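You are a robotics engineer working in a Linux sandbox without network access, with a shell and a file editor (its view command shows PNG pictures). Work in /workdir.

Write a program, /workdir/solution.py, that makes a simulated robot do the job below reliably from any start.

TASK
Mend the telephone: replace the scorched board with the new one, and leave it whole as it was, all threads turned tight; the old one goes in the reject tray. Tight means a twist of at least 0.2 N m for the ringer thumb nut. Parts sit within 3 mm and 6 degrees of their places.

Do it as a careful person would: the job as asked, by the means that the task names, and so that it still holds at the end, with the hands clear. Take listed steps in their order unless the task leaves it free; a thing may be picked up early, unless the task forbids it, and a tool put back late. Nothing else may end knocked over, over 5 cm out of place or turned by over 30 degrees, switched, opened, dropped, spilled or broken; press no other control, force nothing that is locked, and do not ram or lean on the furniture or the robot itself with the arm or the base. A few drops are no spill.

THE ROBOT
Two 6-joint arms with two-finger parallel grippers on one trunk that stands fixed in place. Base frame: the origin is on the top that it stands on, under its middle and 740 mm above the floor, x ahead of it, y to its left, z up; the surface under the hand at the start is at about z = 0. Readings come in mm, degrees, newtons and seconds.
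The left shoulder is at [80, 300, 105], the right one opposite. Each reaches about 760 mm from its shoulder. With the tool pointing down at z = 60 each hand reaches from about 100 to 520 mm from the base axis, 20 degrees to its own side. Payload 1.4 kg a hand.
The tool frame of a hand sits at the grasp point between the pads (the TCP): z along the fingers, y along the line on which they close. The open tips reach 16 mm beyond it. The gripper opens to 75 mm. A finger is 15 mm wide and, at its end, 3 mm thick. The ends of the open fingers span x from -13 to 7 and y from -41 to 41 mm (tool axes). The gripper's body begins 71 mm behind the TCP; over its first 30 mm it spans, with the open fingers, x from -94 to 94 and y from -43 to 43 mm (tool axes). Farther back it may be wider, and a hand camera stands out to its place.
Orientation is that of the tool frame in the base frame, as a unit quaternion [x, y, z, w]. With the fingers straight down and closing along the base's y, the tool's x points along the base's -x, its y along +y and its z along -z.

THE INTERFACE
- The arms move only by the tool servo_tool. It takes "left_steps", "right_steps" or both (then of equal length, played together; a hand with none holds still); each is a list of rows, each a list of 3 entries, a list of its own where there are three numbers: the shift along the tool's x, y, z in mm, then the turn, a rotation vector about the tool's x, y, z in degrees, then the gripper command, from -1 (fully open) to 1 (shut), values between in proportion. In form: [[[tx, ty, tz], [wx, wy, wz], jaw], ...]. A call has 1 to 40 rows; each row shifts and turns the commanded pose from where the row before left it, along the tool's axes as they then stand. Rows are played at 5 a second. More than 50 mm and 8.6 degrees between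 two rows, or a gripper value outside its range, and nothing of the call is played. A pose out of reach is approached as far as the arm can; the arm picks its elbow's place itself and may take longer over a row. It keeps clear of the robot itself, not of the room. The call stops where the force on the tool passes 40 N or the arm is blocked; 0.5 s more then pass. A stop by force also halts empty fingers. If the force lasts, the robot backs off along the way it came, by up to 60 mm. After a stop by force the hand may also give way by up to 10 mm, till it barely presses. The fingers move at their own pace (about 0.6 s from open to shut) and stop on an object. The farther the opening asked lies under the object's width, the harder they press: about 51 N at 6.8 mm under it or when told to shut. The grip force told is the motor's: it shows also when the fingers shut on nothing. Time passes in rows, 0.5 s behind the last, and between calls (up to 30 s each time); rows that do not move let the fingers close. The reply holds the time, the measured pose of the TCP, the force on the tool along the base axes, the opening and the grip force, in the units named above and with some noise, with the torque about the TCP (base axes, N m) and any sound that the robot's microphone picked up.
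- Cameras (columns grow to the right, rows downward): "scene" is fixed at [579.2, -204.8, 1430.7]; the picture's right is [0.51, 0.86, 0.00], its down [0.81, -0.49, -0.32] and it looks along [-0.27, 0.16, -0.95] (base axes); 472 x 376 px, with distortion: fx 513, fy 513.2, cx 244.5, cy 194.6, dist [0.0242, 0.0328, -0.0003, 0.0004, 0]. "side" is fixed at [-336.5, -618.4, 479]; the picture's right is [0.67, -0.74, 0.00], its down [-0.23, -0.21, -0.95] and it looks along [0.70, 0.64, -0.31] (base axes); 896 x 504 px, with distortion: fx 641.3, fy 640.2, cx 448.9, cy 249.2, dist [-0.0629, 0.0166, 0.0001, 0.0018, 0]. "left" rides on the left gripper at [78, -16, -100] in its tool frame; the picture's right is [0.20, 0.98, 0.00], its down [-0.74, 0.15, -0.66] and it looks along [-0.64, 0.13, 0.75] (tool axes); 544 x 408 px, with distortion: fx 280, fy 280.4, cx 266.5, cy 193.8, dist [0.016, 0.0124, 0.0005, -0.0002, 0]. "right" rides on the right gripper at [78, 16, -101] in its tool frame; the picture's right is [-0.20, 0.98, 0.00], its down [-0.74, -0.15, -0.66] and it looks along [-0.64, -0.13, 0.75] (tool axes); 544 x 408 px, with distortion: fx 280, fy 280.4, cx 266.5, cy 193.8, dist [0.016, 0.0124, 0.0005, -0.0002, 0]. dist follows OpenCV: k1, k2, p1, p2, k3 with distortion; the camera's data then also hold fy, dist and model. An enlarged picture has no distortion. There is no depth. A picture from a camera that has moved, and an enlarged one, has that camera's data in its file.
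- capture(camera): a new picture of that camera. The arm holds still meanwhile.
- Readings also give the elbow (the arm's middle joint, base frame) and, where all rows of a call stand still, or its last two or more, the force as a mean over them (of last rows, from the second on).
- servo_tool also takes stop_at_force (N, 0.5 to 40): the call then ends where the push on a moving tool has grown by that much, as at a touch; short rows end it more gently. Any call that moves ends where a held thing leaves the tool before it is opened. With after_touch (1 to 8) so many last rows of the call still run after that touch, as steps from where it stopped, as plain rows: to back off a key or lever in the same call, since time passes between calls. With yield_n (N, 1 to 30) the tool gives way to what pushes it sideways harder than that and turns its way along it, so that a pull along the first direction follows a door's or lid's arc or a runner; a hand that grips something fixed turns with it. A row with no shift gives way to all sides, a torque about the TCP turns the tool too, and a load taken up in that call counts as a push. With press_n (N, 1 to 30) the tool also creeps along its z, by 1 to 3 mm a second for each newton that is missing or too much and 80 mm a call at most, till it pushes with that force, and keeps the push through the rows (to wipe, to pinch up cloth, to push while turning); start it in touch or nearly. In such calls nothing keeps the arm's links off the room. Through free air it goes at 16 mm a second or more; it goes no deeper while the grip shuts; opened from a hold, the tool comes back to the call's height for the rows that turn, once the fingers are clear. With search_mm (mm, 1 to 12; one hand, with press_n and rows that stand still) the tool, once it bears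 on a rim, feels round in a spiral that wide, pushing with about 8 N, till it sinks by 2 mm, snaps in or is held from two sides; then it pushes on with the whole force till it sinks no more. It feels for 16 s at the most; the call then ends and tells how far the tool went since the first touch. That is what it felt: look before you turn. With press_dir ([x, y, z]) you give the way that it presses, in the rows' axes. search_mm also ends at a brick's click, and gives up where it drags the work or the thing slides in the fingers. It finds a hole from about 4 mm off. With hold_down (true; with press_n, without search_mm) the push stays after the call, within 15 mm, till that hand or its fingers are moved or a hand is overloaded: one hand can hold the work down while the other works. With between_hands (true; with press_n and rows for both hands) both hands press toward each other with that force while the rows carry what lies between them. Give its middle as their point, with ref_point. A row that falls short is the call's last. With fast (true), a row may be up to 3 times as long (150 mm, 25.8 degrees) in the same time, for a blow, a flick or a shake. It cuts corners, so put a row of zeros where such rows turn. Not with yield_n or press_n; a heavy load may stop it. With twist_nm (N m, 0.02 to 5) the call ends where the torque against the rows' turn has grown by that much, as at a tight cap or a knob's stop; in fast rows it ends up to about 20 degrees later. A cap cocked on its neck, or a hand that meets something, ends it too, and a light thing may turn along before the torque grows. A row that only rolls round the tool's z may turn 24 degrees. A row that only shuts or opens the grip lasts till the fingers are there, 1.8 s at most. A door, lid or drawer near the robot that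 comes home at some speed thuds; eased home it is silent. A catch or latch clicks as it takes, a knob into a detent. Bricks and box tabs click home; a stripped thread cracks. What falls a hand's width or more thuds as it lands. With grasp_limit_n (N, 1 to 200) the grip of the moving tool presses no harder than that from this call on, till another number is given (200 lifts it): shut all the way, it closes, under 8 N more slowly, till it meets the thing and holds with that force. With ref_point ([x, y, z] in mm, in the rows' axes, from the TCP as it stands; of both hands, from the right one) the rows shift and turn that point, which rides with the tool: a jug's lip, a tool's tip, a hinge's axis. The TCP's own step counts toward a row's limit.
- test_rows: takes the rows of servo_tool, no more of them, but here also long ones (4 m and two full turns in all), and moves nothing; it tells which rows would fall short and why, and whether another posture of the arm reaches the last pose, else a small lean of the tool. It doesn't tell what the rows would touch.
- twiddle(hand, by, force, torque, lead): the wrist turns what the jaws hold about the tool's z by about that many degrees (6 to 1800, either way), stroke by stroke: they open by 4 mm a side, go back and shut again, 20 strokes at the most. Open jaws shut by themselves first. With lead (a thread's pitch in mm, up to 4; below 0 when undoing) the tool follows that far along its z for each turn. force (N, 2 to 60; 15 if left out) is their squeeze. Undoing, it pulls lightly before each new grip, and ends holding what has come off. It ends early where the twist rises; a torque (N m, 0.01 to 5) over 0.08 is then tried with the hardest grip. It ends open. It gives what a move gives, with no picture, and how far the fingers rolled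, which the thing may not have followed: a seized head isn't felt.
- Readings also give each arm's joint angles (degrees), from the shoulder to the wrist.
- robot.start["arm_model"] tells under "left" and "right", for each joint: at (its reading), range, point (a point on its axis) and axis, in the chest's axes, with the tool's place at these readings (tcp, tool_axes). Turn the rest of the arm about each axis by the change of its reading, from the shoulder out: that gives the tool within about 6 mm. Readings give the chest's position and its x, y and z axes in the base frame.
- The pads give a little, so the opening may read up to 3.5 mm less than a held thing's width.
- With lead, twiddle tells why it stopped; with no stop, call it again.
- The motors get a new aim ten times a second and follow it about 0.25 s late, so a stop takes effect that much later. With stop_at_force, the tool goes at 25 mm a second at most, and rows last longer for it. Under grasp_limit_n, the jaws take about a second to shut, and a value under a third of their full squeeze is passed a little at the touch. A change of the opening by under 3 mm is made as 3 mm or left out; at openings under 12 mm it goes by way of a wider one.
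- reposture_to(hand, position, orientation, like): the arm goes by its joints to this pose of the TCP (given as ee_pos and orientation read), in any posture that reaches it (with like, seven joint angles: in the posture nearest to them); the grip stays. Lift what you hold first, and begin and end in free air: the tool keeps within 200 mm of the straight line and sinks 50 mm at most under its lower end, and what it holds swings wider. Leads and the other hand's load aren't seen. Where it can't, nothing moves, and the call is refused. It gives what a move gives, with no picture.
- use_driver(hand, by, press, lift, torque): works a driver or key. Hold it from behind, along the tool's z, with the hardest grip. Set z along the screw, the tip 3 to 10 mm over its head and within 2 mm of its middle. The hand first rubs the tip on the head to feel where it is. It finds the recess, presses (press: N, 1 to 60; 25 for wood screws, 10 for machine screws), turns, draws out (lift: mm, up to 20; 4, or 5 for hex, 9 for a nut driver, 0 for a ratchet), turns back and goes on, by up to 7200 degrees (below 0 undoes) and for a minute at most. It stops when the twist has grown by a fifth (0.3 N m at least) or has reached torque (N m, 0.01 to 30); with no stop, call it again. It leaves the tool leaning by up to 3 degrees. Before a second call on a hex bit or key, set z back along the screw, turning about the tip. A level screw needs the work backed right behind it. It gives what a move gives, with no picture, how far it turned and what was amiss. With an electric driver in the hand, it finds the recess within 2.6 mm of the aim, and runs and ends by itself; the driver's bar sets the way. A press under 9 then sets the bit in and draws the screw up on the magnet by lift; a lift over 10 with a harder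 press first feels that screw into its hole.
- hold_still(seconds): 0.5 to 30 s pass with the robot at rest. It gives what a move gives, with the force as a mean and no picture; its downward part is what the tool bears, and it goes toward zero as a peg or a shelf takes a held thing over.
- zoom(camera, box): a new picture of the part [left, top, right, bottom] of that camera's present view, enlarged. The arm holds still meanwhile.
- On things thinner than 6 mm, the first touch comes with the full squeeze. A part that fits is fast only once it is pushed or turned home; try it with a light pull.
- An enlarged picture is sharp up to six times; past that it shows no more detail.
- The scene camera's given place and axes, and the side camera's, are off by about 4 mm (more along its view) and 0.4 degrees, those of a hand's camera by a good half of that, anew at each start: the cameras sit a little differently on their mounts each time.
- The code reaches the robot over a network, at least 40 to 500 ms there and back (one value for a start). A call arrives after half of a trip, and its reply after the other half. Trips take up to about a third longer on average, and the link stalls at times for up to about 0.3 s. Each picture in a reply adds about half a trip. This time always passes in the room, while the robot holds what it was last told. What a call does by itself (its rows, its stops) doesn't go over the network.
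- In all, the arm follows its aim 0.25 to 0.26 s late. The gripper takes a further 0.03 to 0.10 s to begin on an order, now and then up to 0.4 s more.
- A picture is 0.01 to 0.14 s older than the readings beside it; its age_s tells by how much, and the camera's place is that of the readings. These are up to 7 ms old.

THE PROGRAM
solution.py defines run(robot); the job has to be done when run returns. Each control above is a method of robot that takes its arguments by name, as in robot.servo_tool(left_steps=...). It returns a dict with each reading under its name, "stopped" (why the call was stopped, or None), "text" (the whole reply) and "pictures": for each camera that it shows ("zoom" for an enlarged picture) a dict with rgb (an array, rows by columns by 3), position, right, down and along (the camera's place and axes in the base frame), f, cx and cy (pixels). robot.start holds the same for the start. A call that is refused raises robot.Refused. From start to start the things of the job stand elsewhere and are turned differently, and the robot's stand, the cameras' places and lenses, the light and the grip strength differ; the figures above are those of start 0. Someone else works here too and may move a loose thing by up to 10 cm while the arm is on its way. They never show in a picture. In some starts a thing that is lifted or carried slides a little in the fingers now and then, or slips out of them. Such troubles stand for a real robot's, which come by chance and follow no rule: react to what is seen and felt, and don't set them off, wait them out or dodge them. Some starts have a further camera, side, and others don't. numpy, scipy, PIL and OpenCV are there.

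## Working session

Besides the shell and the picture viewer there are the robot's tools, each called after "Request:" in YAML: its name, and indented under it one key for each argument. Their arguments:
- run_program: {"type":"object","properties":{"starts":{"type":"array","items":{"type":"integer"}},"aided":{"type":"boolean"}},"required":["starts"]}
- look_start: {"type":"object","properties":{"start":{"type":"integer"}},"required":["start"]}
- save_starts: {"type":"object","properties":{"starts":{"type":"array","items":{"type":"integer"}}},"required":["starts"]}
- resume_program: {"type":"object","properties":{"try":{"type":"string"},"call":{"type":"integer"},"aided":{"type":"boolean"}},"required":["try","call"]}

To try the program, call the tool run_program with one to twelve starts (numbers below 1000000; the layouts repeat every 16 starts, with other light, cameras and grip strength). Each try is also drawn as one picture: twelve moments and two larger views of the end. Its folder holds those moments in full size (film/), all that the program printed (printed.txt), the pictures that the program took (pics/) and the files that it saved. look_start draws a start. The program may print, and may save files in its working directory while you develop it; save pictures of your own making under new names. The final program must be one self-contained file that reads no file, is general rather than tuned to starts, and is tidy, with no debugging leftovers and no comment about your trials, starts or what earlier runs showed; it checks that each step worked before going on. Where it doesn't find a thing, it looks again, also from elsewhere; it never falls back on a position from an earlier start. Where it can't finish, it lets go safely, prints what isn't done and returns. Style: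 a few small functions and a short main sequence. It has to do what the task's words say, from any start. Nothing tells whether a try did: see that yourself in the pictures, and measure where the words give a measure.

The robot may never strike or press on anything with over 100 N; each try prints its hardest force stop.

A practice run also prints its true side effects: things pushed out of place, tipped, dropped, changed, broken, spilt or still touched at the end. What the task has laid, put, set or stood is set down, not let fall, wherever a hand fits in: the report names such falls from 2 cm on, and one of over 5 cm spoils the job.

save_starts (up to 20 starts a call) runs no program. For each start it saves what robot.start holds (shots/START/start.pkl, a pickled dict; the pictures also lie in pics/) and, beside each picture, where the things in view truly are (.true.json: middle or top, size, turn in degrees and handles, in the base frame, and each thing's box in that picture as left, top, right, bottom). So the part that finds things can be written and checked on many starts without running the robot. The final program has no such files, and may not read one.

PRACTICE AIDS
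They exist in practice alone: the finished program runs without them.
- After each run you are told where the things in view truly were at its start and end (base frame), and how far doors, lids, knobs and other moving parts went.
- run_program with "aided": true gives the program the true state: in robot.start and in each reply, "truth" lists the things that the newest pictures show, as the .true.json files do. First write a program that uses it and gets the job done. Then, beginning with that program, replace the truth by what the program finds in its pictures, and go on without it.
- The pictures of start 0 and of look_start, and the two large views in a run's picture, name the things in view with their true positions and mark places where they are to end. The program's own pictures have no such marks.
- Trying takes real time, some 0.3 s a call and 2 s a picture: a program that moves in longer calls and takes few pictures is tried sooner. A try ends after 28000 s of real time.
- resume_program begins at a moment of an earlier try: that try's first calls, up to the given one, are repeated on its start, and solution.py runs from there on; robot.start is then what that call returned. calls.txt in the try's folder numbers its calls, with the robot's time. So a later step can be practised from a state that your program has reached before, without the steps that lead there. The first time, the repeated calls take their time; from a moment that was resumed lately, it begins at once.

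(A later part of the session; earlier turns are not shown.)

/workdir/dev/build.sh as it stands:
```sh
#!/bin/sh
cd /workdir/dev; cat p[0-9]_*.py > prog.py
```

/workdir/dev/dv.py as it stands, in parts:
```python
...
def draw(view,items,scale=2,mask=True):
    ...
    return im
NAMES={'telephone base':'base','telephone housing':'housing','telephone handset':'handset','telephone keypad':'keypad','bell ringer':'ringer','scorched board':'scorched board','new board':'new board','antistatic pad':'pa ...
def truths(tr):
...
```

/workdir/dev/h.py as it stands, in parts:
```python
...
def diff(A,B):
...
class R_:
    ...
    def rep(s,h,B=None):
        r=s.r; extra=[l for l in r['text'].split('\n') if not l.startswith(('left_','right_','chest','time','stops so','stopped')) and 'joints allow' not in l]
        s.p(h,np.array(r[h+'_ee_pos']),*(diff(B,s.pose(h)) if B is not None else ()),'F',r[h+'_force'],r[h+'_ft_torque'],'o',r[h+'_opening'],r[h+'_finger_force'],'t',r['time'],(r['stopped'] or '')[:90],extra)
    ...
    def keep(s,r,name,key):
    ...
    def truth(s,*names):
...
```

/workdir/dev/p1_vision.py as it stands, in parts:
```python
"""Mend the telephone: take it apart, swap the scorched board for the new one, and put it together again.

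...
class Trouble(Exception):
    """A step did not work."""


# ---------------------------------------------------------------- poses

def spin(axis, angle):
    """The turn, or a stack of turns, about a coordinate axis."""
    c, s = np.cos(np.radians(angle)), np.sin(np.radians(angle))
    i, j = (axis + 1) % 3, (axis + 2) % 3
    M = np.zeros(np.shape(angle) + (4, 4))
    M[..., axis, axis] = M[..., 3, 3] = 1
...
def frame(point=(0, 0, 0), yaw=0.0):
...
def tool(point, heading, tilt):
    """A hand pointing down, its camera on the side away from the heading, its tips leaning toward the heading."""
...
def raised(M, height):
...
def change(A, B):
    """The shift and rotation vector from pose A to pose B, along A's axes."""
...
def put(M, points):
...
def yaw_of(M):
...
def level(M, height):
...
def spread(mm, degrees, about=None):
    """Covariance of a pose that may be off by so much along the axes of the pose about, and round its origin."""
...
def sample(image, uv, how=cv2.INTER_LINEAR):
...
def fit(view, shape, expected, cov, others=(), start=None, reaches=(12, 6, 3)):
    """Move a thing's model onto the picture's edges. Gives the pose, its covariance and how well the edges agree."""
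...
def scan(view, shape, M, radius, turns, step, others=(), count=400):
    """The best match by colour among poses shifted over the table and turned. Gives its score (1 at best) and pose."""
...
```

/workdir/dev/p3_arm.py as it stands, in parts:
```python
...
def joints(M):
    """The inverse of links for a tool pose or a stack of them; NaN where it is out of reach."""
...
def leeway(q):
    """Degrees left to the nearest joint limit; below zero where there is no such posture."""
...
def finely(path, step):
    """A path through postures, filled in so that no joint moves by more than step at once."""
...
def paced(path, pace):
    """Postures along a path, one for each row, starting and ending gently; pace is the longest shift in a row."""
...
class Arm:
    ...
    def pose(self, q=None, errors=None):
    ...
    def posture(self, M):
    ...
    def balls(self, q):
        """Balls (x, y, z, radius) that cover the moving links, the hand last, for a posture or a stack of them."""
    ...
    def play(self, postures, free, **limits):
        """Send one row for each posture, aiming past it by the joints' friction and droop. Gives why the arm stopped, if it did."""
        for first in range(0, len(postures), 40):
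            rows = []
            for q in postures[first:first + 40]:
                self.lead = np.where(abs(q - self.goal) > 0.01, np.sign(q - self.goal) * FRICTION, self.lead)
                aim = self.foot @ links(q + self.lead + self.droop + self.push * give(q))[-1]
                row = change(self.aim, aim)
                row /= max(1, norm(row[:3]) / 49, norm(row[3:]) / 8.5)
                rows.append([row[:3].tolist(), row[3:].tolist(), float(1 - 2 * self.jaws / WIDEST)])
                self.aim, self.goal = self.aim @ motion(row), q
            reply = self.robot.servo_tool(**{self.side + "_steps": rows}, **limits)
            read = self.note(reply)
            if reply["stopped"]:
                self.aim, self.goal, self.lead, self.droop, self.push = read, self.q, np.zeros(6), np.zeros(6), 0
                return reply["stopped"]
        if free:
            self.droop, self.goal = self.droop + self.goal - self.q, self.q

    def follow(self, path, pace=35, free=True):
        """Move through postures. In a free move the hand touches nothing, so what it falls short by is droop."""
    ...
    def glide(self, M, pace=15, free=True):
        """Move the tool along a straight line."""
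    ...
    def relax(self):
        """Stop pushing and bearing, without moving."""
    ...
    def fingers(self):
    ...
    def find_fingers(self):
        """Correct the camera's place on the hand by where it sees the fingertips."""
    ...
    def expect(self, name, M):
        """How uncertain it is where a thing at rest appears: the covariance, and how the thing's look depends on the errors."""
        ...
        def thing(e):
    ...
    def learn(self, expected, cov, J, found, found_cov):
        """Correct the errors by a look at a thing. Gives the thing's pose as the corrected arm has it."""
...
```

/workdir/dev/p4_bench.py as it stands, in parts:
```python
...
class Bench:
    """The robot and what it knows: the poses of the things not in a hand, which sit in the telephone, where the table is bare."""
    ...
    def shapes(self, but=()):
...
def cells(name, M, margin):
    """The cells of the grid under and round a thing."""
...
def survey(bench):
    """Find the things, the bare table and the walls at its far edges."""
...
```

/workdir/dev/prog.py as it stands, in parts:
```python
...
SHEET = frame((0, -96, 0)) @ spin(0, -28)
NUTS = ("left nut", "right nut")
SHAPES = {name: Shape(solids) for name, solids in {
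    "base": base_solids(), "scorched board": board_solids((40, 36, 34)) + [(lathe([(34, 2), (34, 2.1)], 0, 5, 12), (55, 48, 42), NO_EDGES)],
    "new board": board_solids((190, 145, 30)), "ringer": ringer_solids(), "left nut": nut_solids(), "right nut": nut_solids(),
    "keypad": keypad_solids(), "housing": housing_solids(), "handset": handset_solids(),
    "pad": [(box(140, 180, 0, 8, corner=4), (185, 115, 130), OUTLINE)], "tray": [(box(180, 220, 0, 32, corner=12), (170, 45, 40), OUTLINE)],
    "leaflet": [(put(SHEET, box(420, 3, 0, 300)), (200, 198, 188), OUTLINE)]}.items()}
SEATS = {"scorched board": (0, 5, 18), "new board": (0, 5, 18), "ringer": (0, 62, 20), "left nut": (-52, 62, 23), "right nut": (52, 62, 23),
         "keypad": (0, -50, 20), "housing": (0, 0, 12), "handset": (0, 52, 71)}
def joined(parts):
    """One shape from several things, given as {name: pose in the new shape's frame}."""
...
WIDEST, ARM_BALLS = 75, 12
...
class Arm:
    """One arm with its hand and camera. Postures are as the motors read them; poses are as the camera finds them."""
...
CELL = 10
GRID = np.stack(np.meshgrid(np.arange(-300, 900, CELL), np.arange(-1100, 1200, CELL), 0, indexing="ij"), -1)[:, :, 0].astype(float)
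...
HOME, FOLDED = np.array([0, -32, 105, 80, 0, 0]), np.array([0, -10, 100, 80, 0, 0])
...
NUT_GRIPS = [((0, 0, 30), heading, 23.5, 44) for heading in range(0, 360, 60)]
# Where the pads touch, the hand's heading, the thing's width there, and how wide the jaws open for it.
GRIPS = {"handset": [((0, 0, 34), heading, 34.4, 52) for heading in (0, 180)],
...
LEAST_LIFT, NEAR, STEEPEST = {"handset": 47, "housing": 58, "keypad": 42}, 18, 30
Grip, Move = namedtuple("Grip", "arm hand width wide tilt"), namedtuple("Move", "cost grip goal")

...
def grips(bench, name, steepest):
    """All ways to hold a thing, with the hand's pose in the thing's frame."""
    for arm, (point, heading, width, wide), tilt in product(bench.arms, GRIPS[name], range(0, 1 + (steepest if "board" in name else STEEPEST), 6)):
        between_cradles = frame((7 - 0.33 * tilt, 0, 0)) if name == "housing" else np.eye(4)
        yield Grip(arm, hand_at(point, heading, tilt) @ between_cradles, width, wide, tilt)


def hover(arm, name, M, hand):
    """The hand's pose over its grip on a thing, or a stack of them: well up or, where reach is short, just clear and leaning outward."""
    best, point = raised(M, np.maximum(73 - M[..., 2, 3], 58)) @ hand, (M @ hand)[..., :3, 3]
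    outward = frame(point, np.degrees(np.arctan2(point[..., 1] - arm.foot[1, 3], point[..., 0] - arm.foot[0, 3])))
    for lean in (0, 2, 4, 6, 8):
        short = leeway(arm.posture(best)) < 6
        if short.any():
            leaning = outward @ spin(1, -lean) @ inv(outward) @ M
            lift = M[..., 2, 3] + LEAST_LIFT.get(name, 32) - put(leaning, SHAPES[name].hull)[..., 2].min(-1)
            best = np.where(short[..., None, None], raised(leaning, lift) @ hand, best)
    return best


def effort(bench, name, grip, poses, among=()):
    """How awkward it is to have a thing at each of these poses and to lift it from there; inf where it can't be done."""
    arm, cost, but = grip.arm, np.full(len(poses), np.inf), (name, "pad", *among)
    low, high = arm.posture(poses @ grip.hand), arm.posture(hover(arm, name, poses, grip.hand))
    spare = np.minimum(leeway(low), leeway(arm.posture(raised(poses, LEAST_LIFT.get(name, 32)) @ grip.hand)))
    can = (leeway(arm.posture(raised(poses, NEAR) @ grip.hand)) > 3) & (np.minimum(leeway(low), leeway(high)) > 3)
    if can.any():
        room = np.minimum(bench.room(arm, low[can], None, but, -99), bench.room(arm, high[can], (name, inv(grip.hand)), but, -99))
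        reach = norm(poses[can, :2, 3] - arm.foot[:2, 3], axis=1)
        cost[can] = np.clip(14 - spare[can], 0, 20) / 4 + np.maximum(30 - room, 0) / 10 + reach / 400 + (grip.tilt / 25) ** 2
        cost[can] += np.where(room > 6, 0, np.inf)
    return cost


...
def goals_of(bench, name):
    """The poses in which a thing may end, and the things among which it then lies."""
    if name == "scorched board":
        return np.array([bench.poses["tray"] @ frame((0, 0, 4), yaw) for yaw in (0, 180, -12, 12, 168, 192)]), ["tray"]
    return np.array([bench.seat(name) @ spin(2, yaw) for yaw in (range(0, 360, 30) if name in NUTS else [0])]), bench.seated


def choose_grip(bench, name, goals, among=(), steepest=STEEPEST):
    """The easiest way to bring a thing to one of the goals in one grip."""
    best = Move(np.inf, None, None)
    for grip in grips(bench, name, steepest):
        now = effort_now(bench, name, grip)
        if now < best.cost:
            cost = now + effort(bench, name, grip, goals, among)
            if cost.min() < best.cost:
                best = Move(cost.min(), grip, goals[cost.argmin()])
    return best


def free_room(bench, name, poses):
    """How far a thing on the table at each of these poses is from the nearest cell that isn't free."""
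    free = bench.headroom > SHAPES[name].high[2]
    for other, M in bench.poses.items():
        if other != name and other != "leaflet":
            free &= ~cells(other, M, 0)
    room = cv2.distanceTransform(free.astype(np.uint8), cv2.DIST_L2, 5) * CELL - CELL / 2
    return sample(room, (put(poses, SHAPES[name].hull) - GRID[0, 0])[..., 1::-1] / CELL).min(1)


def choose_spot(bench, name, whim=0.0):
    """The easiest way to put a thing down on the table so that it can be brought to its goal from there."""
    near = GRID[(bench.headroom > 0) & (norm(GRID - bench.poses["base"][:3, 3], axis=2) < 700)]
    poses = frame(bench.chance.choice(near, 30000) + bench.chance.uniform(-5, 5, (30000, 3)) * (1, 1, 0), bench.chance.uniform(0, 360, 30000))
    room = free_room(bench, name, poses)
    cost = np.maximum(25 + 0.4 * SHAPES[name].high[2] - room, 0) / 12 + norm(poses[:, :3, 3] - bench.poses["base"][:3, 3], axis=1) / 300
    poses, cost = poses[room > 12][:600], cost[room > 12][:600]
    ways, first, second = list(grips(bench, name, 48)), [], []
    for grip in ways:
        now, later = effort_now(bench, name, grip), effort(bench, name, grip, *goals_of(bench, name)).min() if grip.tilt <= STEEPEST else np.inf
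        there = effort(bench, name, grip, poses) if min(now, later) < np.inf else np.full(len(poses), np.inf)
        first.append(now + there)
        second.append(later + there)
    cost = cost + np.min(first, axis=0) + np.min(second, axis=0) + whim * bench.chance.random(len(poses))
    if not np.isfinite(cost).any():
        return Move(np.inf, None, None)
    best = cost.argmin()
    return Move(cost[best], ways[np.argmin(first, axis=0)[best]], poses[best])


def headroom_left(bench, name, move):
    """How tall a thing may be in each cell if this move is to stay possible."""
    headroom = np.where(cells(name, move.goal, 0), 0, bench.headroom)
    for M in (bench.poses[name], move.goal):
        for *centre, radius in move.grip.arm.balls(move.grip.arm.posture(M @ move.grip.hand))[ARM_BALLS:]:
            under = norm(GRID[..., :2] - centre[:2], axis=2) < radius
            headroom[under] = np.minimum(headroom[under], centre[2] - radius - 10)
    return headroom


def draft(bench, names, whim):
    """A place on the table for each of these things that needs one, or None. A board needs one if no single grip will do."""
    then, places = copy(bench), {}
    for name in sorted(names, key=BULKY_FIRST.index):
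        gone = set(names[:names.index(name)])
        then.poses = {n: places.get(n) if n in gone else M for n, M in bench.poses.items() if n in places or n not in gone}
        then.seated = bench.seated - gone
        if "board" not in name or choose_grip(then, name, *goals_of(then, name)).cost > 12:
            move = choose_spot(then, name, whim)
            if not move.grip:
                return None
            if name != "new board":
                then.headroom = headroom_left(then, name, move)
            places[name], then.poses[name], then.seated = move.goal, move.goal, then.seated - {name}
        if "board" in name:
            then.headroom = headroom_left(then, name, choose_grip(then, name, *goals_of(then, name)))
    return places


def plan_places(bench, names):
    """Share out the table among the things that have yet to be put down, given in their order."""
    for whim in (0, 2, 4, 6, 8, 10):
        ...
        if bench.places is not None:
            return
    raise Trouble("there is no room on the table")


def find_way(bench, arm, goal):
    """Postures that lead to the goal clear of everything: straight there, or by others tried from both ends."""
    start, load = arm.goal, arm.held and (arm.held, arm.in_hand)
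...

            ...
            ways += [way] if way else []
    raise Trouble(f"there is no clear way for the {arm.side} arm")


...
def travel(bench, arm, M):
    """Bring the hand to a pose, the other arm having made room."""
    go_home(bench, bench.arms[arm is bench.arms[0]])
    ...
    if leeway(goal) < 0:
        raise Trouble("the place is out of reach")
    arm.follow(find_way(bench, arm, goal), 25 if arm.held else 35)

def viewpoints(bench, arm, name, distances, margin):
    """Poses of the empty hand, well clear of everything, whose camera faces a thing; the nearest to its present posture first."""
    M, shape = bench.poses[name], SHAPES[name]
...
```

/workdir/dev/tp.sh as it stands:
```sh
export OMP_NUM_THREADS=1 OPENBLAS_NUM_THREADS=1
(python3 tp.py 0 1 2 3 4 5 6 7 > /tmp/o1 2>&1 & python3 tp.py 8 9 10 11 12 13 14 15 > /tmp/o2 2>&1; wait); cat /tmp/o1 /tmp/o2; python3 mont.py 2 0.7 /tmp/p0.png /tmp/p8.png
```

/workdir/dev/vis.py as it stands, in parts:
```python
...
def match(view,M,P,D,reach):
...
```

```bash
cd /workdir/dev && cat > p5_plan.py <<'E'
# ---------------------------------------------------------------- choosing grips, places and ways

PAD = np.array([-3, 0, 10])
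BOARD_GRIPS = [((0, 7.8, 13), heading, 27.7 if heading % 180 else 21.5, 44) for heading in (0, 90, 180, 270)]
NUT_HEAD = (0, 0, 30)
NUT_GRIPS = [(NUT_HEAD, heading, 23.5, 44) for heading in range(0, 360, 60)]
# Where the pads touch, the hand's heading, the thing's width there, and how wide the jaws open for it.
GRIPS = {"handset": [((0, 0, 34), heading, 34.4, 52) for heading in (0, 180)],
         "housing": [((0, 52, 72), heading, 21.3, 32) for heading in (0, 180)],
         "keypad": [((0, 0, 17), heading, 55.2, 72) for heading in (90, 270)],
         "ringer": [((x, 0, 11), heading, 41, 54) for x in (-22.4, 22.4) for heading in (0, 180)],
         "scorched board": BOARD_GRIPS, "new board": BOARD_GRIPS, "left nut": NUT_GRIPS, "right nut": NUT_GRIPS}
TAKEN_OFF = ("handset", "housing", "keypad", *NUTS, "ringer", "scorched board")
BULKY_FIRST = ("scorched board", "new board", "housing", "handset", "keypad", "ringer", *NUTS)
LEAST_LIFT, NEAR, STEEP, STEEPEST = {"handset": 47, "housing": 58, "keypad": 42}, 18, 30, 48
Grip, Move = namedtuple("Grip", "arm hand width wide tilt"), namedtuple("Move", "cost grip goal")
Sweep = namedtuple("Sweep", "cost low high")


def hand_at(point, heading, tilt):
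    return tool(point, heading, tilt) @ frame(-PAD)


def grips(bench, name, steepest):
    """All ways to hold a thing, with the hand's pose in the thing's frame."""
    tilts = range(0, 1 + (steepest if "board" in name else STEEP), 6)
    for arm, tilt, (point, heading, width, wide) in product(bench.arms, tilts, GRIPS[name]):
        between_cradles = frame((7 - 0.33 * tilt if name == "housing" else 0, 0, 0))
        yield Grip(arm, hand_at(point, heading, tilt) @ between_cradles, width, wide, tilt)


def hover(arm, name, M, hand):
    """The hand's pose over its grip on a thing, or a stack of them: well up or, where reach is short, just clear and leaning outward."""
    best, point = raised(M, np.maximum(73 - M[..., 2, 3], 58)) @ hand, (M @ hand)[..., :3, 3]
    outward = frame(point, np.degrees(np.arctan2(point[..., 1] - arm.foot[1, 3], point[..., 0] - arm.foot[0, 3])))
    for lean in (0, 2, 4, 6, 8):
        short = leeway(arm.posture(best)) < 6
        if short.any():
            leaning = outward @ spin(1, -lean) @ inv(outward) @ M
            lift = M[..., 2, 3] + LEAST_LIFT.get(name, 32) - put(leaning, SHAPES[name].hull)[..., 2].min(-1)
            best = np.where(short[..., None, None], raised(leaning, lift) @ hand, best)
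    return best


def effort(bench, name, grip, poses, among=()):
    """How awkward it is to have a thing at each of these poses and to lift it from there; inf where it can't be done."""
    arm, cost, but = grip.arm, np.full(len(poses), np.inf), (name, "pad", *among)
    low, near, clear = (arm.posture(raised(poses, lift) @ grip.hand) for lift in (0, NEAR, LEAST_LIFT.get(name, 32)))
    high = arm.posture(hover(arm, name, poses, grip.hand))
    can = leeway(np.array([low, near, high])).min(0) > 3
    if can.any():
        room = np.minimum(bench.room(arm, low[can], None, but, -99), bench.room(arm, high[can], (name, inv(grip.hand)), but, -99))
        spare, reach = leeway(np.array([low[can], clear[can]])).min(0), norm(poses[can, :2, 3] - arm.foot[:2, 3], axis=1)
        cost[can] = np.clip(14 - spare, 0, 20) / 4 + np.maximum(30 - room, 0) / 10 + reach / 400 + (grip.tilt / 25) ** 2
        cost[can] += np.where(room > 6, 0, np.inf)
    return cost


def choose_sweep(bench, name, arm, tilt):
    """The best run of headings, in the telephone's frame, for turning a nut with this arm and tilt."""
    headings, sweeps = np.arange(0, 720, 10), [Sweep(np.inf, 0, 0)]
    hands = bench.seat(name) @ spin(2, headings) @ hand_at(NUT_HEAD, 0, tilt)
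    q = arm.posture(hands)
    spare = np.minimum(leeway(q), leeway(arm.posture(raised(hands, NEAR))))
    can = spare > 5
    if can.any():
        can[can] = bench.room(arm, q[can], None, (*bench.seated, name, "pad"), -99) > 8
    for run in (slice(first, first + count) for first, count in product(range(36), (19, 16, 13, 10, 7))):
        if can[run].all():
            sway, roll = abs(np.diff(q[run, :3], axis=0)).mean(), abs(q[run, 5].mean())
            sweeps.append(Sweep(80 / len(q[run]) + 2 * sway + max(14 - spare[run].min(), 0) / 4 + roll / 100, *headings[run][[0, -1]]))
    return min(sweeps)


def usable(bench, name, steepest):
    """The grips in which a thing can be had now, each with its effort; that of a nut includes the turning."""
    holder = bench.holder(name)
    if holder:
        return [(0, holder.grip._replace(hand=inv(holder.in_hand)))]
    ways = [(effort(bench, name, grip, bench.poses[name][None], bench.pile(name))[0], grip) for grip in grips(bench, name, steepest)]
    if name in NUTS:
        turning = {way: choose_sweep(bench, name, *way).cost for way in {(grip.arm, grip.tilt) for _, grip in ways}}
        ways = [(cost + turning[grip.arm, grip.tilt], grip) for cost, grip in ways]
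    return [way for way in ways if way[0] < np.inf]


def alike(name, M):
    """The poses in which a thing looks the same as at this one."""
    return M @ spin(2, np.arange(0, 360, 30 if name in NUTS else 360))


def goals_of(bench, name):
    """The poses in which a thing may end, and the things among which it then lies."""
    if name == "scorched board":
        return np.array([bench.poses["tray"] @ frame((0, 0, 4), yaw) for yaw in (0, 180, -12, 12, 168, 192)]), ["tray"]
    return alike(name, bench.seat(name)), bench.seated


def choose_grip(bench, name, goals, among=(), steepest=STEEP):
    """The easiest way to bring a thing to one of the goals in one grip."""
    best = Move(np.inf, None, None)
    for now, grip in usable(bench, name, steepest):
        if now < best.cost:
            cost = now + effort(bench, name, grip, goals, among)
            if cost.min() < best.cost:
                best = Move(cost.min(), grip, goals[cost.argmin()])
    return best


def free_room(bench, name, poses):
    """How far a thing on the table at each of these poses is from the nearest cell that isn't free."""
    free = bench.headroom > SHAPES[name].high[2]
    for other, M in bench.poses.items():
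        if other != name and other != "leaflet":
            free &= ~cells(other, M, 0)
    room = cv2.distanceTransform(free.astype(np.uint8), cv2.DIST_L2, 5) * CELL - CELL / 2
    return sample(room, (put(poses, SHAPES[name].hull) - GRID[0, 0])[..., 1::-1] / CELL).min(1)


def choose_spot(bench, name, whim):
    """The easiest way to put a thing down on the table so that it can be brought to its goal from there."""
    near = GRID[(bench.headroom > 0) & (norm(GRID - bench.poses["base"][:3, 3], axis=2) < 700)]
    poses = frame(bench.chance.choice(near, 30000) + bench.chance.uniform(-5, 5, (30000, 3)) * (1, 1, 0), bench.chance.uniform(0, 360, 30000))
    room = free_room(bench, name, poses)
    cost = np.maximum(25 + 0.4 * SHAPES[name].high[2] - room, 0) / 12 + norm(poses[:, :3, 3] - bench.poses["base"][:3, 3], axis=1) / 300
    poses, cost = poses[room > 12][:600], cost[room > 12][:600]
    bringers = usable(bench, name, STEEPEST)
    takers = [(effort(bench, name, grip, *goals_of(bench, name)).min(), grip) for grip in grips(bench, name, STEEP)]
    there, back = (np.array([first + effort(bench, name, grip, poses) for first, grip in ways if first < np.inf]) for ways in (bringers, takers))
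    cost = cost + there.min(0, initial=np.inf) + back.min(0, initial=np.inf) + whim * bench.chance.random(len(poses))
    if not np.isfinite(cost).any():
        return Move(np.inf, None, None)
    return Move(cost.min(), bringers[there[:, cost.argmin()].argmin()][1], poses[cost.argmin()])


def headroom_left(bench, name, move):
    """How tall a thing may be in each cell if this move is to stay possible."""
    headroom, arm = np.where(cells(name, move.goal, 0), 0, bench.headroom), move.grip.arm
    for M in (bench.poses.get(name, move.goal), move.goal):
        for *centre, radius in arm.balls(arm.posture(M @ move.grip.hand))[ARM_BALLS:]:
            under = norm(GRID[..., :2] - centre[:2], axis=2) < radius
            headroom[under] = np.minimum(headroom[under], centre[2] - radius - 10)
    return headroom


def needs_regrip(bench, name):
    return choose_grip(bench, name, *goals_of(bench, name)).cost > (12 if "board" in name else 99)


def draft(bench, names, whim):
    """A place on the table for each of these things that needs one, or None. A board needs one if no single grip will do."""
    then, places = copy(bench), {}
    for name in sorted(names, key=BULKY_FIRST.index):
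        gone = set(names[:names.index(name)])
        then.poses = {**{n: M for n, M in bench.poses.items() if n not in gone}, **{n: M for n, M in places.items() if n in gone}}
        then.seated = bench.seated - gone
        if "board" not in name or needs_regrip(then, name):
            move = choose_spot(then, name, whim)
            if not move.grip:
                return None
            if name != "new board":
                then.headroom = headroom_left(then, name, move)
            places[name], then.poses[name], then.seated = move.goal, move.goal, then.seated - {name}
        if "board" in name and not bench.holder(name):
            then.headroom = headroom_left(then, name, choose_grip(then, name, *goals_of(then, name)))
    return places


def plan_places(bench, first):
    """Share out the table among this thing and those that have yet to be taken off the telephone."""
    names = [first] + [name for name in TAKEN_OFF if name != first and {name, "scorched board"} <= bench.seated]
    for whim in (0, 2, 4, 6, 8, 10):
        places = draft(bench, names, whim)
        if places is not None:
            bench.places = places
            return
    raise Trouble("there is no room on the table")


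def way_aside(bench, name):
    """The move that takes a thing to its place on the table, with the places shared out anew if that one won't do."""
    for anew in (False, True):
        if anew:
            plan_places(bench, name)
        if name in bench.places and free_room(bench, name, bench.places[name][None])[0] > 4:
            move = choose_grip(bench, name, alike(name, bench.places[name]), steepest=STEEPEST)
            if move.grip:
                return move
    raise Trouble(f"there is no place for the {name}")


def find_way(bench, arm, goal):
    """Postures that lead to the goal clear of everything: straight there, or by others tried from both ends."""
    start, load = arm.goal, arm.held and (arm.held, arm.in_hand)
    ends = np.array([start, goal])
    at_ends = bench.room(arm, ends, load)

    def clear(a, b):
        q = finely([a, b], 3)
        needed = np.minimum(18, (at_ends - 3 + 0.6 * abs(q[:, None, :4] - ends[:, :4]).max(2)).min(1))
        return (bench.room(arm, q, load) > needed).all()

    def extended(ways, via):
        nearest = sorted(ways[1:], key=lambda way: norm(way[-1] - via))[:2]
        return next((way + [via] for way in ways[:1] + nearest if clear(way[-1], via)), None)

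    if clear(start, goal):
        return [goal]
    vias = start + bench.chance.uniform(-0.1, 1.1, (1500, 6)) * (goal - start)
    vias[:, 1:4] += bench.chance.uniform(0, 1, (1500, 1)) * (HOME - vias)[:, 1:4]
    vias += bench.chance.normal(0, 12, vias.shape)
    vias = vias[leeway(vias) > 3]
    vias = vias[bench.room(arm, vias, load) > 20]
    trees = [[start]], [[goal]]
    for via in vias[np.argsort(norm(vias[:, None] - ends, axis=2).sum(1))]:
        out, back = (extended(ways, via) for ways in trees)
        if out and back:
            return out[1:] + back[-2::-1]
        for ways, way in zip(trees, (out, back)):
            ways += [way] if way else []
    raise Trouble(f"there is no clear way for the {arm.side} arm")


def go_home(bench, arm):
    if abs(arm.q - arm.home).max() > 3:
        arm.follow(find_way(bench, arm, arm.home))


def travel(bench, arm, M):
    """Bring the hand to a pose, the other arm having made room."""
    go_home(bench, bench.arms[arm is bench.arms[0]])
    goal = arm.posture(M)
    if leeway(goal) < 0:
        raise Trouble("the place is out of reach")
    arm.follow(find_way(bench, arm, goal), 25 if arm.held else 35)


def viewpoints(bench, arm, name, distances, margin):
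    """Poses of the empty hand, well clear of everything, whose camera faces a thing; the nearest to its present posture first."""
    M, shape = bench.poses[name], SHAPES[name]
    hands = np.array([tool(put(M, (shape.low + shape.high) / 2), heading, tilt) @ frame(arm.mount[:3, 2] * (125 - distance))
                      for heading, tilt, distance in product(range(0, 360, 15), (-10, 0, 10, 20, 30, 40), distances)])
    hands = hands[leeway(arm.posture(hands)) > 5]
    hands = hands[bench.room(arm, arm.posture(hands)) > margin] if len(hands) else hands
    return hands[np.argsort(norm(arm.posture(hands) - arm.q, axis=1))]


E
cat > p6_skills.py <<'E'
# ---------------------------------------------------------------- looking with a hand's camera

def around(bench, arm, but):
    """All that may hide something from the hand's camera, as (shape, pose)."""
    held = [(SHAPES[arm.held], arm.load())] if arm.held and arm.held not in but else []
    return bench.shapes((*but, "tray", "pad")) + [arm.fingers()] + held


def recognise(view, shape, expected, cov, others):
    """The pose of a thing at rest that may have been moved from where it is expected, or None."""
    matches, loose = [], cov + spread((10, 10, 0), (0, 0, 6))
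    size = (shape.high - shape.low)[:2].min()
    for radius, turns in ((0, [0]), (30, [-10, -5, 0, 5, 10]), (130, range(-60, 61, 10))):
        start = scan(view, shape, expected, radius, turns, min(max(radius / 12, 3), size / 5), others)[1]
        if radius > 30:
            start = scan(view, shape, start, 12, range(-6, 7, 3), 2, others)[1]
        M, _, edges = fit(view, shape, start, loose, others, reaches=(12, 8, 5, 3))
        matches.append((edges, scan(view, shape, M, 0, [0], 2, others)[0], M))
        edges, colour, M = max(matches, key=lambda match: match[0] * match[1])
        if radius and edges > 0.3 and colour > 0.45:
            return M
    return None


def look(bench, arm, name, view=None):
    """Find a thing at rest, by the whole pile that it lies in, and learn the arm's errors from it. Gives the thing's pose."""
    view, root, pile = view or arm.view(), bench.root(name), bench.pile(name)
    shape, others, floor = joined(pile), around(bench, arm, pile), bench.poses[root][2, 3]
    expected, cov, J = arm.expect(root, bench.poses[root])
    rough = recognise(view, shape, expected, cov, others)
    if rough is None:
        raise Lost(root)
    off = change(expected, rough)
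    if off @ np.linalg.solve(cov + spread(1, 0.3), off) > 30:
        arm.mark = None
        expected, cov, J = arm.expect(root, level(rough, floor))
    M = arm.learn(expected, cov, J, *fit(view, shape, expected, cov, others, rough, (3, 3))[:2])
    bench.shift(root, level(M, floor))
    return M @ pile[name]


def see_held(bench, arm, view):
    """Find how the thing in the hand sits between the fingers now."""
    pads = inv(arm.in_hand) @ frame(PAD)
    M, _, quality = fit(view, SHAPES[arm.held], arm.load(), spread((1.5, 0.7, 1.5), (1, 2, 1), pads), [arm.fingers()])
    arm.in_hand = inv(arm.pose()) @ M


def look_with_load(bench, arm, name):
    view = arm.view()
    see_held(bench, arm, view)
    return look(bench, arm, name, view)


def train(bench, arm, name):
    """Before an arm's first use, learn its errors by looking at one thing from several sides."""
    if arm.trained:
        return
    arm.find_fingers()
    hands, been = viewpoints(bench, arm, name, (220, 280), 45), []
    for _ in range(min(4, len(hands))):
        novelty = np.min([norm(arm.posture(hands) - q, axis=1) for q in been], axis=0) if been else -np.arange(len(hands))
        travel(bench, arm, hands[np.minimum(novelty, 80).argmax()])
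        look(bench, arm, name)
        been.append(arm.q)
    arm.trained = True


# ---------------------------------------------------------------- taking and putting

def has_moved(before, after, mm, degrees):
    way = change(before, after)
    return norm(way[:3]) > mm or norm(way[3:]) > degrees


def reach_for(bench, name, grip):
    """Bring the open fingers round a thing, by eye."""
    arm, planned = grip.arm, bench.poses[name]
    train(bench, arm, bench.root(name))
    arm.jaws = grip.wide
    for _ in range(3):
        M = bench.poses[name]
        travel(bench, arm, hover(arm, name, M, grip.hand))
        look(bench, arm, name)
        if has_moved(planned, bench.poses[name], 40, 12):
            raise Trouble(f"the {name} has been moved")
        if not has_moved(M, bench.poses[name], 5, 3):
            break
    arm.glide(raised(bench.poses[name], NEAR + 6) @ grip.hand)
    M = look(bench, arm, name)
    arm.settle(raised(M, NEAR) @ grip.hand, 1)
    arm.glide(M @ grip.hand, 8, False)
    if has_moved(arm.pose(), M @ grip.hand, 4, 3):
        raise Trouble(f"the fingers met something on the way to the {name}")
    arm.settle(M @ grip.hand, 0.6)


def shut_on(arm, name, width):
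    arm.open_to(0)
    arm.mark = None
    if not width - 5 < arm.opening < width + 2.5:
        raise Trouble(f"the fingers missed the {name}")


def take(bench, name, grip):
    """Note that the shut fingers hold a thing."""
    arm = grip.arm
    arm.held, arm.grip, arm.in_hand = name, grip, inv(arm.pose()) @ look(bench, arm, name)
    del bench.poses[name]
    bench.seated.discard(name)


def lift(bench, arm):
    M = arm.load()
    arm.glide(raised(arm.pose(), NEAR), 6, False)
    arm.settle(hover(arm, arm.held, M, inv(arm.in_hand)), 2)
    see_held(bench, arm, arm.view())


def pick(bench, name, grip):
    if not bench.holder(name):
        reach_for(bench, name, grip)
        shut_on(grip.arm, name, grip.width)
        take(bench, name, grip)
        lift(bench, grip.arm)


def carry(bench, arm, goal):
    travel(bench, arm, hover(arm, arm.held, goal, inv(arm.in_hand)))


def touch_down(arm, M):
    """Lower the thing in the hand toward a pose till something holds it up. Gives how far above that pose it stopped."""
    for depth in (8, 14, 20):
        arm.glide(raised(M, -depth) @ inv(arm.in_hand), 6, False)
        above = arm.pose()[2, 3] - (M @ inv(arm.in_hand))[2, 3]
        if above + depth > 4:
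            return above
    raise Trouble(f"nothing holds the {arm.held} up")


def release(bench, arm, floor):
    """Open the fingers round a thing that stands by itself."""
    arm.relax()
    bench.poses[arm.held] = level(arm.load(), floor)
    arm.held = arm.mark = None
    arm.open_to(arm.grip.wide)


def withdraw(bench, arm, name):
    M, hand = bench.poses[name], inv(bench.poses[name]) @ arm.pose()
    arm.glide(raised(arm.pose(), NEAR), 8)
    arm.glide(hover(arm, name, M, hand))


def set_down(bench, arm, goal):
    """Stand the thing in the hand on the table or in the tray."""
    name = arm.held
    see_held(bench, arm, arm.view())
    arm.settle(raised(goal, 10) @ inv(arm.in_hand), 1)
    if touch_down(arm, goal) > 6:
        raise Trouble(f"something is in the way of the {name}")
    release(bench, arm, goal[2, 3])
    withdraw(bench, arm, name)
    look(bench, arm, name)


# ---------------------------------------------------------------- seating parts

def line_up(bench, arm, offset):
    """Bring the part in the hand to this pose in the base's frame, by eye. Gives the base's pose."""
    for _ in range(4):
        base = look_with_load(bench, arm, "base")
        if not has_moved(arm.load(), base @ offset, 0.6, 0.5):
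            break
        arm.settle(base @ offset @ inv(arm.in_hand), 0.3)
    return base


def misfit(name, M, seat):
    """How far a part is off its seat: sideways, in turn, and upward at its highest corner."""
    offset, shape = inv(seat) @ M, SHAPES[name]
    return norm(offset[:2, 3]), abs(yaw_of(offset)), put(offset, shape.hull * (1, 1, 0))[:, 2].max()


def hops(step, count):
    """Sideways shifts on a honeycomb, from its middle outward."""
    shifts = np.array([(i + j / 2, j * 0.866, 0) for i, j in product(range(-3, 4), repeat=2)]) * step
    return shifts[np.argsort(norm(shifts, axis=1), kind="stable")][:count]


def lower_onto_base(bench, arm):
    """Lower the part in the hand onto its seat, a little to one side after another if it stays up."""
    name = arm.held
    for shift in hops(2.2, 7):
        offset = frame(SEATS[name] + shift)
        base = line_up(bench, arm, raised(offset, NEAR - 2))
        touch_down(arm, base @ offset)
        arm.mark = None
        look_with_load(bench, arm, "base")
        if misfit(name, arm.load(), bench.seat(name))[2] < (6 if name == "housing" else 3.5):
            return
        arm.glide(raised(base @ offset, NEAR) @ inv(arm.in_hand), 8)
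    raise Trouble(f"the {name} doesn't go onto its seat")


def inspect(bench, arm, name):
    """How far a part that has been let go on the base is off its seat."""
    view = arm.view()
    seat = look(bench, arm, "base", view) @ frame(SEATS[name])
    M = fit(view, SHAPES[name], bench.poses[name], spread(3, 2), around(bench, arm, [name]))[0]
    bench.poses[name] = bench.seat(name) @ inv(seat) @ M
    return misfit(name, M, seat)


def fetch(bench, name):
    """Get a thing into a hand and over its goal, putting it down on the way if no single grip will do."""
    if needs_regrip(bench, name):
        put_aside(bench, name)
    move = choose_grip(bench, name, *goals_of(bench, name))
    if not move.grip:
        raise Trouble(f"the {name} is out of reach")
    pick(bench, name, move.grip)
    return move.grip.arm, move.goal


def put_back(bench, name):
    arm, goal = fetch(bench, name)
    carry(bench, arm, goal)
    look_with_load(bench, arm, "base")
    arm.glide(raised(bench.seat(name), NEAR + 4) @ inv(arm.in_hand), 10)
    lower_onto_base(bench, arm)
    if name == "housing":
        for force in (10, 20, 30, 15, 0):
            arm.press(force)
    release(bench, arm, SEATS[name][2])
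    withdraw(bench, arm, name)
    sideways, turn, up = inspect(bench, arm, name)
    if sideways > 2 or turn > 3 or up > 2.5:
        raise Trouble(f"the {name} is off its seat")
    bench.poses[name] = bench.seat(name)
    bench.seated.add(name)


# ---------------------------------------------------------------- the nuts

def nut_height(bench, arm, name):
    """Look at the telephone and at a nut on its stud. Gives how far the nut is above its seat."""
    view = arm.view()
    nut = look(bench, arm, name, view)
    M = fit(view, SHAPES[name], nut, spread((0.4, 0.4, 2), 0.3), around(bench, arm, [name]), reaches=(6, 3, 3))[0]
    bench.poses[name] = raised(bench.poses[name], M[2, 3] - nut[2, 3])
    return bench.poses[name][2, 3] - SEATS[name][2]


def round_nut(bench, name, grip, first, last):
    """The postures that take the hand round a nut from one heading in the telephone's frame to another."""
    nut = raised(bench.seat(name), bench.poses[name][2, 3] - SEATS[name][2])
    return grip.arm.posture(nut @ spin(2, np.linspace(first, last, 20)) @ hand_at(NUT_HEAD, 0, grip.tilt))


def heading_of(bench, arm, near):
    """The hand's heading in the telephone's frame, as the value nearest to the given one."""
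    return (yaw_of(inv(bench.poses["base"]) @ arm.pose()) - near) % 360 - 180 + near


def stroke(bench, name, grip, last, **limits):
    """Turn the gripped nut, pressing on it so that the telephone stays put. Gives whether the twist ended the stroke."""
    arm = grip.arm
    path = round_nut(bench, name, grip, heading_of(bench, arm, last), last)
    if leeway(path).min() < 0:
        raise Trouble("the way round the nut is out of reach")
    arm.press(10)
    stopped = arm.play(paced(np.vstack([arm.goal, path]), 35), False, **limits)
    arm.relax()
    return stopped


def regrip(bench, name, grip, heading):
    """Let go of a nut, go round it and grip it at this heading. Gives its height."""
    arm = grip.arm
    arm.open_to(grip.wide)
    arm.mark = None
    look(bench, arm, name)
    arm.follow(round_nut(bench, name, grip, heading_of(bench, arm, heading), heading))
    height = nut_height(bench, arm, name)
    arm.settle(arm.pose(round_nut(bench, name, grip, heading, heading)[0]), 0.5)
    shut_on(arm, name, grip.width)
    return height


def unscrew(bench, name, grip):
    """Turn a nut till it comes off, and lift it."""
    arm, sweep = grip.arm, choose_sweep(bench, name, grip.arm, grip.tilt)
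    turned = yaw_of(inv(bench.poses[name]) @ bench.poses["base"])
    reach_for(bench, name, grip._replace(hand=hand_at(NUT_HEAD, sweep.low + turned, grip.tilt)))
    shut_on(arm, name, grip.width)
    for done in np.arange(1, 80) * (sweep.high - sweep.low) / 360:
        stroke(bench, name, grip, sweep.high)
        if done > 12:
            break
        if bench.poses[name][2, 3] - SEATS[name][2] > 5 or done > 6.4:
            gripped = arm.pose()
            arm.glide(raised(gripped, 9), 4, False)
            if arm.pose()[2, 3] - gripped[2, 3] > 6:
                arm.held, arm.grip, arm.in_hand = name, grip, inv(gripped) @ bench.poses.pop(name)
                bench.seated.discard(name)
                return lift(bench, arm)
            arm.glide(gripped, 4, False)
        regrip(bench, name, grip, sweep.low)
    raise Trouble(f"the {name} doesn't come off")


def start_nut(bench, arm, yaw):
    """Lower the nut in the hand over its stud: it is on where it sinks below the height at which its rim rests on the stud."""
    name = arm.held
    seat = frame(SEATS[name], yaw)
    base, rim = line_up(bench, arm, raised(seat, 12)), None
    for shift in [np.array([3.8, 0, 0]), *hops(1.6, 19)]:
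        M = base @ seat @ frame(shift)
        arm.settle(raised(M, 12) @ inv(arm.in_hand), 0.3)
        height = touch_down(arm, raised(M, 7))
        if height < (rim or -9) - 1.6:
            return
        rim = max(rim or -9, height)
        arm.glide(raised(M, 12) @ inv(arm.in_hand), 8)
    raise Trouble(f"the {name} doesn't find its stud")


def screw_on(bench, name):
    arm, _ = fetch(bench, name)
    grip, sweep = arm.grip, choose_sweep(bench, name, arm, arm.grip.tilt)
    yaw = sweep.high - yaw_of(inv(arm.in_hand)) - 180
    carry(bench, arm, bench.seat(name) @ spin(2, yaw))
    look_with_load(bench, arm, "base")
    arm.glide(raised(bench.seat(name), NEAR) @ spin(2, yaw) @ inv(arm.in_hand), 10)
    start_nut(bench, arm, yaw)
    arm.held, bench.poses[name] = None, raised(bench.seat(name), 6)
    bench.seated.add(name)
    stops = 0
    for _ in range(int(10 * 360 / (sweep.high - sweep.low))):
        stops = stops + 1 if stroke(bench, name, grip, sweep.low, twist_nm=0.3) else 0
        if stops == 2:
            break
        regrip(bench, name, grip, sweep.high)
    arm.open_to(grip.wide)
    height = nut_height(bench, arm, name)
    withdraw(bench, arm, name)
    if stops < 2 or height > 1.2:
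        raise Trouble(f"the {name} isn't tight")


# ---------------------------------------------------------------- the job

def put_aside(bench, name):
    grip = way_aside(bench, name).grip
    if name in NUTS and name in bench.seated:
        unscrew(bench, name, grip)
    pick(bench, name, grip)
    goal = way_aside(bench, name).goal
    carry(bench, grip.arm, goal)
    set_down(bench, grip.arm, goal)


def bring_near(bench, name):
    plan_places(bench, name)
    if name in bench.places:
        put_aside(bench, name)


def reject(bench, name):
    arm, goal = fetch(bench, name)
    offset = inv(bench.poses["tray"]) @ goal
    carry(bench, arm, goal)
    look_with_load(bench, arm, "tray")
    carry(bench, arm, bench.poses["tray"] @ offset)
    set_down(bench, arm, bench.poses["tray"] @ offset)


STEPS = [(bring_near, "new board"), *((put_aside, name) for name in TAKEN_OFF[:-1]), (reject, "scorched board"), (put_back, "new board"),
         (put_back, "ringer"), (screw_on, NUTS[0]), (screw_on, NUTS[1]), (put_back, "keypad"), (put_back, "housing"), (put_back, "handset")]


def attempt(bench, step, name):
    step(bench, name)


def run(robot):
    bench = Bench(robot)
    survey(bench)
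    for step, name in STEPS:
        attempt(bench, step, name)
    for arm in bench.arms:
        go_home(bench, arm)
E
python3 - <<'E'
s=open('/workdir/dev/p1_vision.py').read()
s=s.replace('''    """A step did not work."""
''','''    """A step did not work."""


class Lost(Trouble):
    """A thing is not where it was thought to be."""

    def __init__(self, name):
        super().__init__(f"the {name} is not to be seen")
        self.name = name
''')
open('/workdir/dev/p1_vision.py','w').write(s)
E
cat > wrap.py <<'E'
"""dev wrapper: logging, drawings, state pickles, resume"""
import os,sys,time,pickle,json,traceback; os.environ['OMP_NUM_THREADS']='1'
sys.path.insert(0,'/workdir/dev')
from dv import *
from PIL import Image
class G: n=0; t=0; log=None; truth={}; k=0; bench=None; recs=[]; moves=[]; depth=0
def L(*a): print(f'{G.n:4d} {G.t:5.0f} '+' '*G.depth,*a,file=G.log,flush=True)
def r1(x): return np.round(np.asarray(x,float),1).tolist()
SKIP=('left_','right_','chest','time','stops so','stopped','truth')
class Proxy:
    def __init__(s,robot): s.robot=robot; s.start=robot.start; s.Refused=robot.Refused
    def __getattr__(s,name):
        f=getattr(s.robot,name)
        def call(**k):
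            r=f(**k); G.n+=1; G.t=r.get('time',G.t); G.last=r
            if r.get('truth'): G.truth=truths(r['truth'])
            if name=='servo_tool':
                extra=[l for l in r['text'].split('\n') if l and not l.startswith(SKIP) and 'joints allow' not in l]
                if r['stopped'] or extra: L('  !',(r['stopped'] or '')[:150],[e[:150] for e in extra])
            return r
        return call
def hook(name,after=None,show=True):
    f=getattr(prog,name)
    def g(*a,**k):
        if show: L(name,*[x for x in a if isinstance(x,(str,int,float))],*[f'{x.arm.side} tilt{x.tilt}' for x in a if isinstance(x,Grip)])
        G.depth+=1
        try: r=f(*a,**k)
        finally: G.depth-=1
        if after: after(r,*a,**k)
        return r
    setattr(prog,name,g)
def save(view,items,tag,rec):
    G.k+=1; name=f'v{G.n:04d}_{tag.replace(" ","")}'
    Image.fromarray(draw(view,items,1.5)).save('dbg/'+name+'.jpg',quality=85)
    pickle.dump((cv2.imencode('.png',view.rgb)[1],np.packbits(view.clear),view.pose,view.f,view.centre,rec),open('dbg/'+name+'.pkl','wb'))
def vs_truth(name,M):
    T=G.truth.get('nut' if name in NUTS else name)
    if not T: return ''
    N,tilt=min(T,key=lambda t:norm(t[0][:3,3]-M[:3,3])); return f'T{r1(change(N,M)[[0,1,2,5]])} {tilt}'
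def install():
    fit0,scan0=prog.fit,prog.scan
    def fit_(*a,**k): r=fit0(*a,**k); G.fits.append(r[2]); return r
    def scan_(*a,**k):
        r=scan0(*a,**k)
        if a[3]==0 and a[5]==2: G.scans.append(r[0])
        return r
    G.fits,G.scans=[],[]; prog.fit,prog.scan=fit_,scan_
    look0=prog.look
    def look(bench,arm,name,view=None):
        view=view or arm.view(); root=bench.root(name); before=bench.poses[root]; G.fits,G.scans=[],[]; P0=arm.pose()
        rec=dict(root=root,poses=dict(bench.poses),pile=bench.pile(name),hand=P0,opening=arm.opening,held=arm.held,in_hand=arm.in_hand)
        try: M=look0(bench,arm,name,view)
        except Lost:
            L('LOST',root,np.round(G.fits,2),np.round(G.scans,2)); save(view,[(joined(bench.pile(name)),before)]+prog.around(bench,arm,bench.pile(name)),'lost_'+root,rec); raise
        R=M@inv(bench.pile(name)[name]); back=P0@inv(arm.pose()); rec['found']=back@R
        L('look',root,np.round(G.fits,2),np.round(G.scans,2),'moved',r1(change(before,R)),'arm',r1(change(P0,arm.pose())[:3]),vs_truth(root,R))
        save(view,[(s,back@N) for s,N in [(joined(bench.pile(name)),R),arm.fingers()]+([(SHAPES[arm.held],arm.load())] if arm.held else [])],root,rec)
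        return M
    prog.look=look
    held0=prog.see_held
    def see_held(bench,arm,view):
        G.fits=[]; before=arm.in_hand; rec=dict(held=arm.held,in_hand=before,hand=arm.pose(),opening=arm.opening)
        try: held0(bench,arm,view)
        finally:
            L('held',arm.held,np.round(G.fits,2),'slid',r1(change(inv(before),inv(arm.in_hand))),'o',arm.opening,vs_truth(arm.held,arm.load()) if arm.held else '')
            if arm.held: save(view,[(SHAPES[arm.held],arm.load()),arm.fingers()],'held_'+arm.held,rec)
    prog.see_held=see_held
    play0=Arm.play
    def play(arm,postures,free,**k):
        r=play0(arm,postures,free,**k); G.moves.append((G.n,arm.side,joints(inv(arm.foot)@arm.aim),arm.q,arm.force,arm.torque,arm.held,arm.push,free,r,arm.droop)); return r
    Arm.play=play
    settle0=Arm.settle
    def settle(arm,M,*a,**k):
        n=G.n; settle0(arm,M,*a,**k); L('settle',G.n-n,r1(change(M,arm.pose())))
    Arm.settle=settle
    open0=Arm.open_to
    def open_to(arm,w):
        P=arm.pose(); open0(arm,w); L('jaws',w,'->',arm.opening,r1(change(P,arm.pose())[:3]))
    Arm.open_to=open_to
    press0=Arm.press
    def press(arm,f):
        P=arm.pose(); press0(arm,f)
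        if f: L('press',f,r1(arm.pose()[:3,3]-P[:3,3]),'F',arm.force)
    Arm.press=press
    ff0=Arm.find_fingers
    def ff(arm):
        m=arm.mount; G.fits=[]; ff0(arm); L('fingers',arm.side,np.round(G.fits,2),r1(change(m,arm.mount)))
    Arm.find_fingers=ff
    for n in ('reach_for','lift','set_down','carry','lower_onto_base','train','plan_places','unscrew','start_nut','withdraw'): hook(n)
    for n in ('touch_down','misfit','nut_height'): hook(n,lambda r,*a,n=n,**k:L(n,r1(r)),False)
    hook('stroke',lambda r,bench,name,grip,last,**k:L('stroke to',last,'at',round(prog.heading_of(bench,grip.arm,last)),'F',grip.arm.force,grip.arm.torque),False)
    hook('survey',lambda r,b:L({n:r1([*M[:2,3],yaw_of(M)]) for n,M in b.poses.items() if n not in SEATS or n=='new board'},b.walls))
    att=prog.attempt
    def attempt(bench,step,name):
        k=[i for i,s in enumerate(prog.STEPS) if s[1]==name and s[0].__name__==step.__name__][0]
        dump(bench,f'state{k}.pkl',k); L('==== STEP',k,step.__name__,name,'real',round(time.time()-G.t0))
        if k>=G.stop: raise SystemExit
        return att(bench,step,name)
    prog.attempt=attempt
def dump(bench,f,k):
    r=bench.robot; bench.robot=None
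    for a in bench.arms: a.robot=None
    pickle.dump((bench,k,G.n),open(f,'wb')); bench.robot=r
    for a in bench.arms: a.robot=r
def run(robot,resume=None,stop=99):
    os.makedirs('dbg',exist_ok=True); G.log=open('log.txt','w'); G.t0=time.time(); G.stop=stop; install(); p=Proxy(robot)
    if resume:
        bench,k,G.n=pickle.load(open(resume,'rb')); bench.robot=p
        for a in bench.arms: a.robot=p
        prog.Bench=lambda r:bench; prog.survey=lambda b:None; keep=prog.attempt
        def attempt(b,step,name):
            if [i for i,s in enumerate(prog.STEPS) if s[1]==name and s[0].__name__==step.__name__][0]>=k: keep(b,step,name)
        prog.attempt=attempt
    try: prog.run(p); L('DONE')
    except SystemExit: L('STOPPED')
    except Exception: L('EXC',traceback.format_exc()[-1200:]); print(traceback.format_exc()[-200:])
    finally: pickle.dump(G.moves,open('moves.pkl','wb')); L('real',round(time.time()-G.t0))
E
cat > /workdir/solution.py <<'E'
import sys; sys.path.insert(0,'/workdir/dev')
import wrap
def run(robot): wrap.run(robot, stop=4)
E
sh build.sh; python3 -c "import wrap"; df -h /workdir | tail -1; du -sh /workdir/runs
```

```text
/dev/vda        252G  2.1G   80G   3% /
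612M	/workdir/runs
```

Request:
run_program:
  starts: [0]
  aided: true

```text
start 0: the program ran to its end; ended at 152 s after 76 calls; force stops 0; side effects: none; picture: runs/019_start0/film.png
truly, at the start (base frame, mm): telephone base middle [270.0, 72.0, 16.0], turned -91.0 degrees; new board middle [262.0, 423.0, 20.0], turned -88.0 degrees; telephone keypad middle [220.0, 73.0, 41.0], turned -91.0 degrees; telephone handset middle [322.0, 71.0, 95.0], turned -91.0 degrees; telephone housing middle [270.0, 72.0, 62.0], turned -91.0 degrees; reject tray top [345.0, -250.0, 4.0], turned -90.0 degrees; reject tray middle [345.0, -250.0, 16.0], turned -90.0 degrees; leaflet middle [576.0, 180.0, 133.0], turned -87.0 degrees; antistatic pad middle [262.0, 422.0, 4.0], turned -91.0 degrees; closure cover middle [365.0, -505.0, 22.0], turned 0.0 degrees; cover thumb nut middle [359.0, -640.0, 8.0], turned 90.0 degrees; tray thumb nut middle [485.0, -640.0, 8.0], turned 90.0 degrees; cover thumb nut middle [297.0, -640.0, 8.0], turned 90.0 degrees; cover thumb nut middle [235.0, -640.0, 8.0], turned 90.0 degrees
truly, at the end (base frame, mm): telephone base middle [270.0, 71.0, 16.0], turned -91.0 degrees; new board middle [262.0, 423.0, 20.0], turned -88.0 degrees; bell ringer middle [332.0, 71.0, 31.0], turned -91.0 degrees; telephone keypad middle [220.0, 72.0, 41.0], turned -91.0 degrees; telephone handset middle [47.0, 483.0, 24.0], turned 35.0 degrees; ringer thumb nut middle [334.0, 123.0, 40.0], turned -91.0 degrees; ringer thumb nut middle [333.0, 19.0, 40.0], turned -91.0 degrees; telephone housing middle [88.0, -517.0, 50.0], turned 91.0 degrees; scorched board middle [275.0, 71.0, 30.0], turned -91.0 degrees; reject tray top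 [345.0, -250.0, 4.0], turned -90.0 degrees; antistatic pad middle [262.0, 422.0, 4.0], turned -91.0 degrees; cover thumb nut middle [235.0, -640.0, 8.0], turned 90.0 degrees; cover thumb nut middle [297.0, -640.0, 8.0], turned 90.0 degrees; closure cover middle [365.0, -505.0, 22.0], turned 0.0 degrees; cover thumb nut middle [359.0, -640.0, 8.0], turned 90.0 degrees; leaflet middle [576.0, 180.0, 133.0], turned -87.0 degrees
52, in look
    try: M=look0(bench,arm,name,view)
           ~~~~~^^^^^^^^^^^^^^^^^^^^^
  File "/workdir/dev/prog.py", line 1021, in look
    raise Lost(root)
prog.Lost: the housing is not to be seen
```

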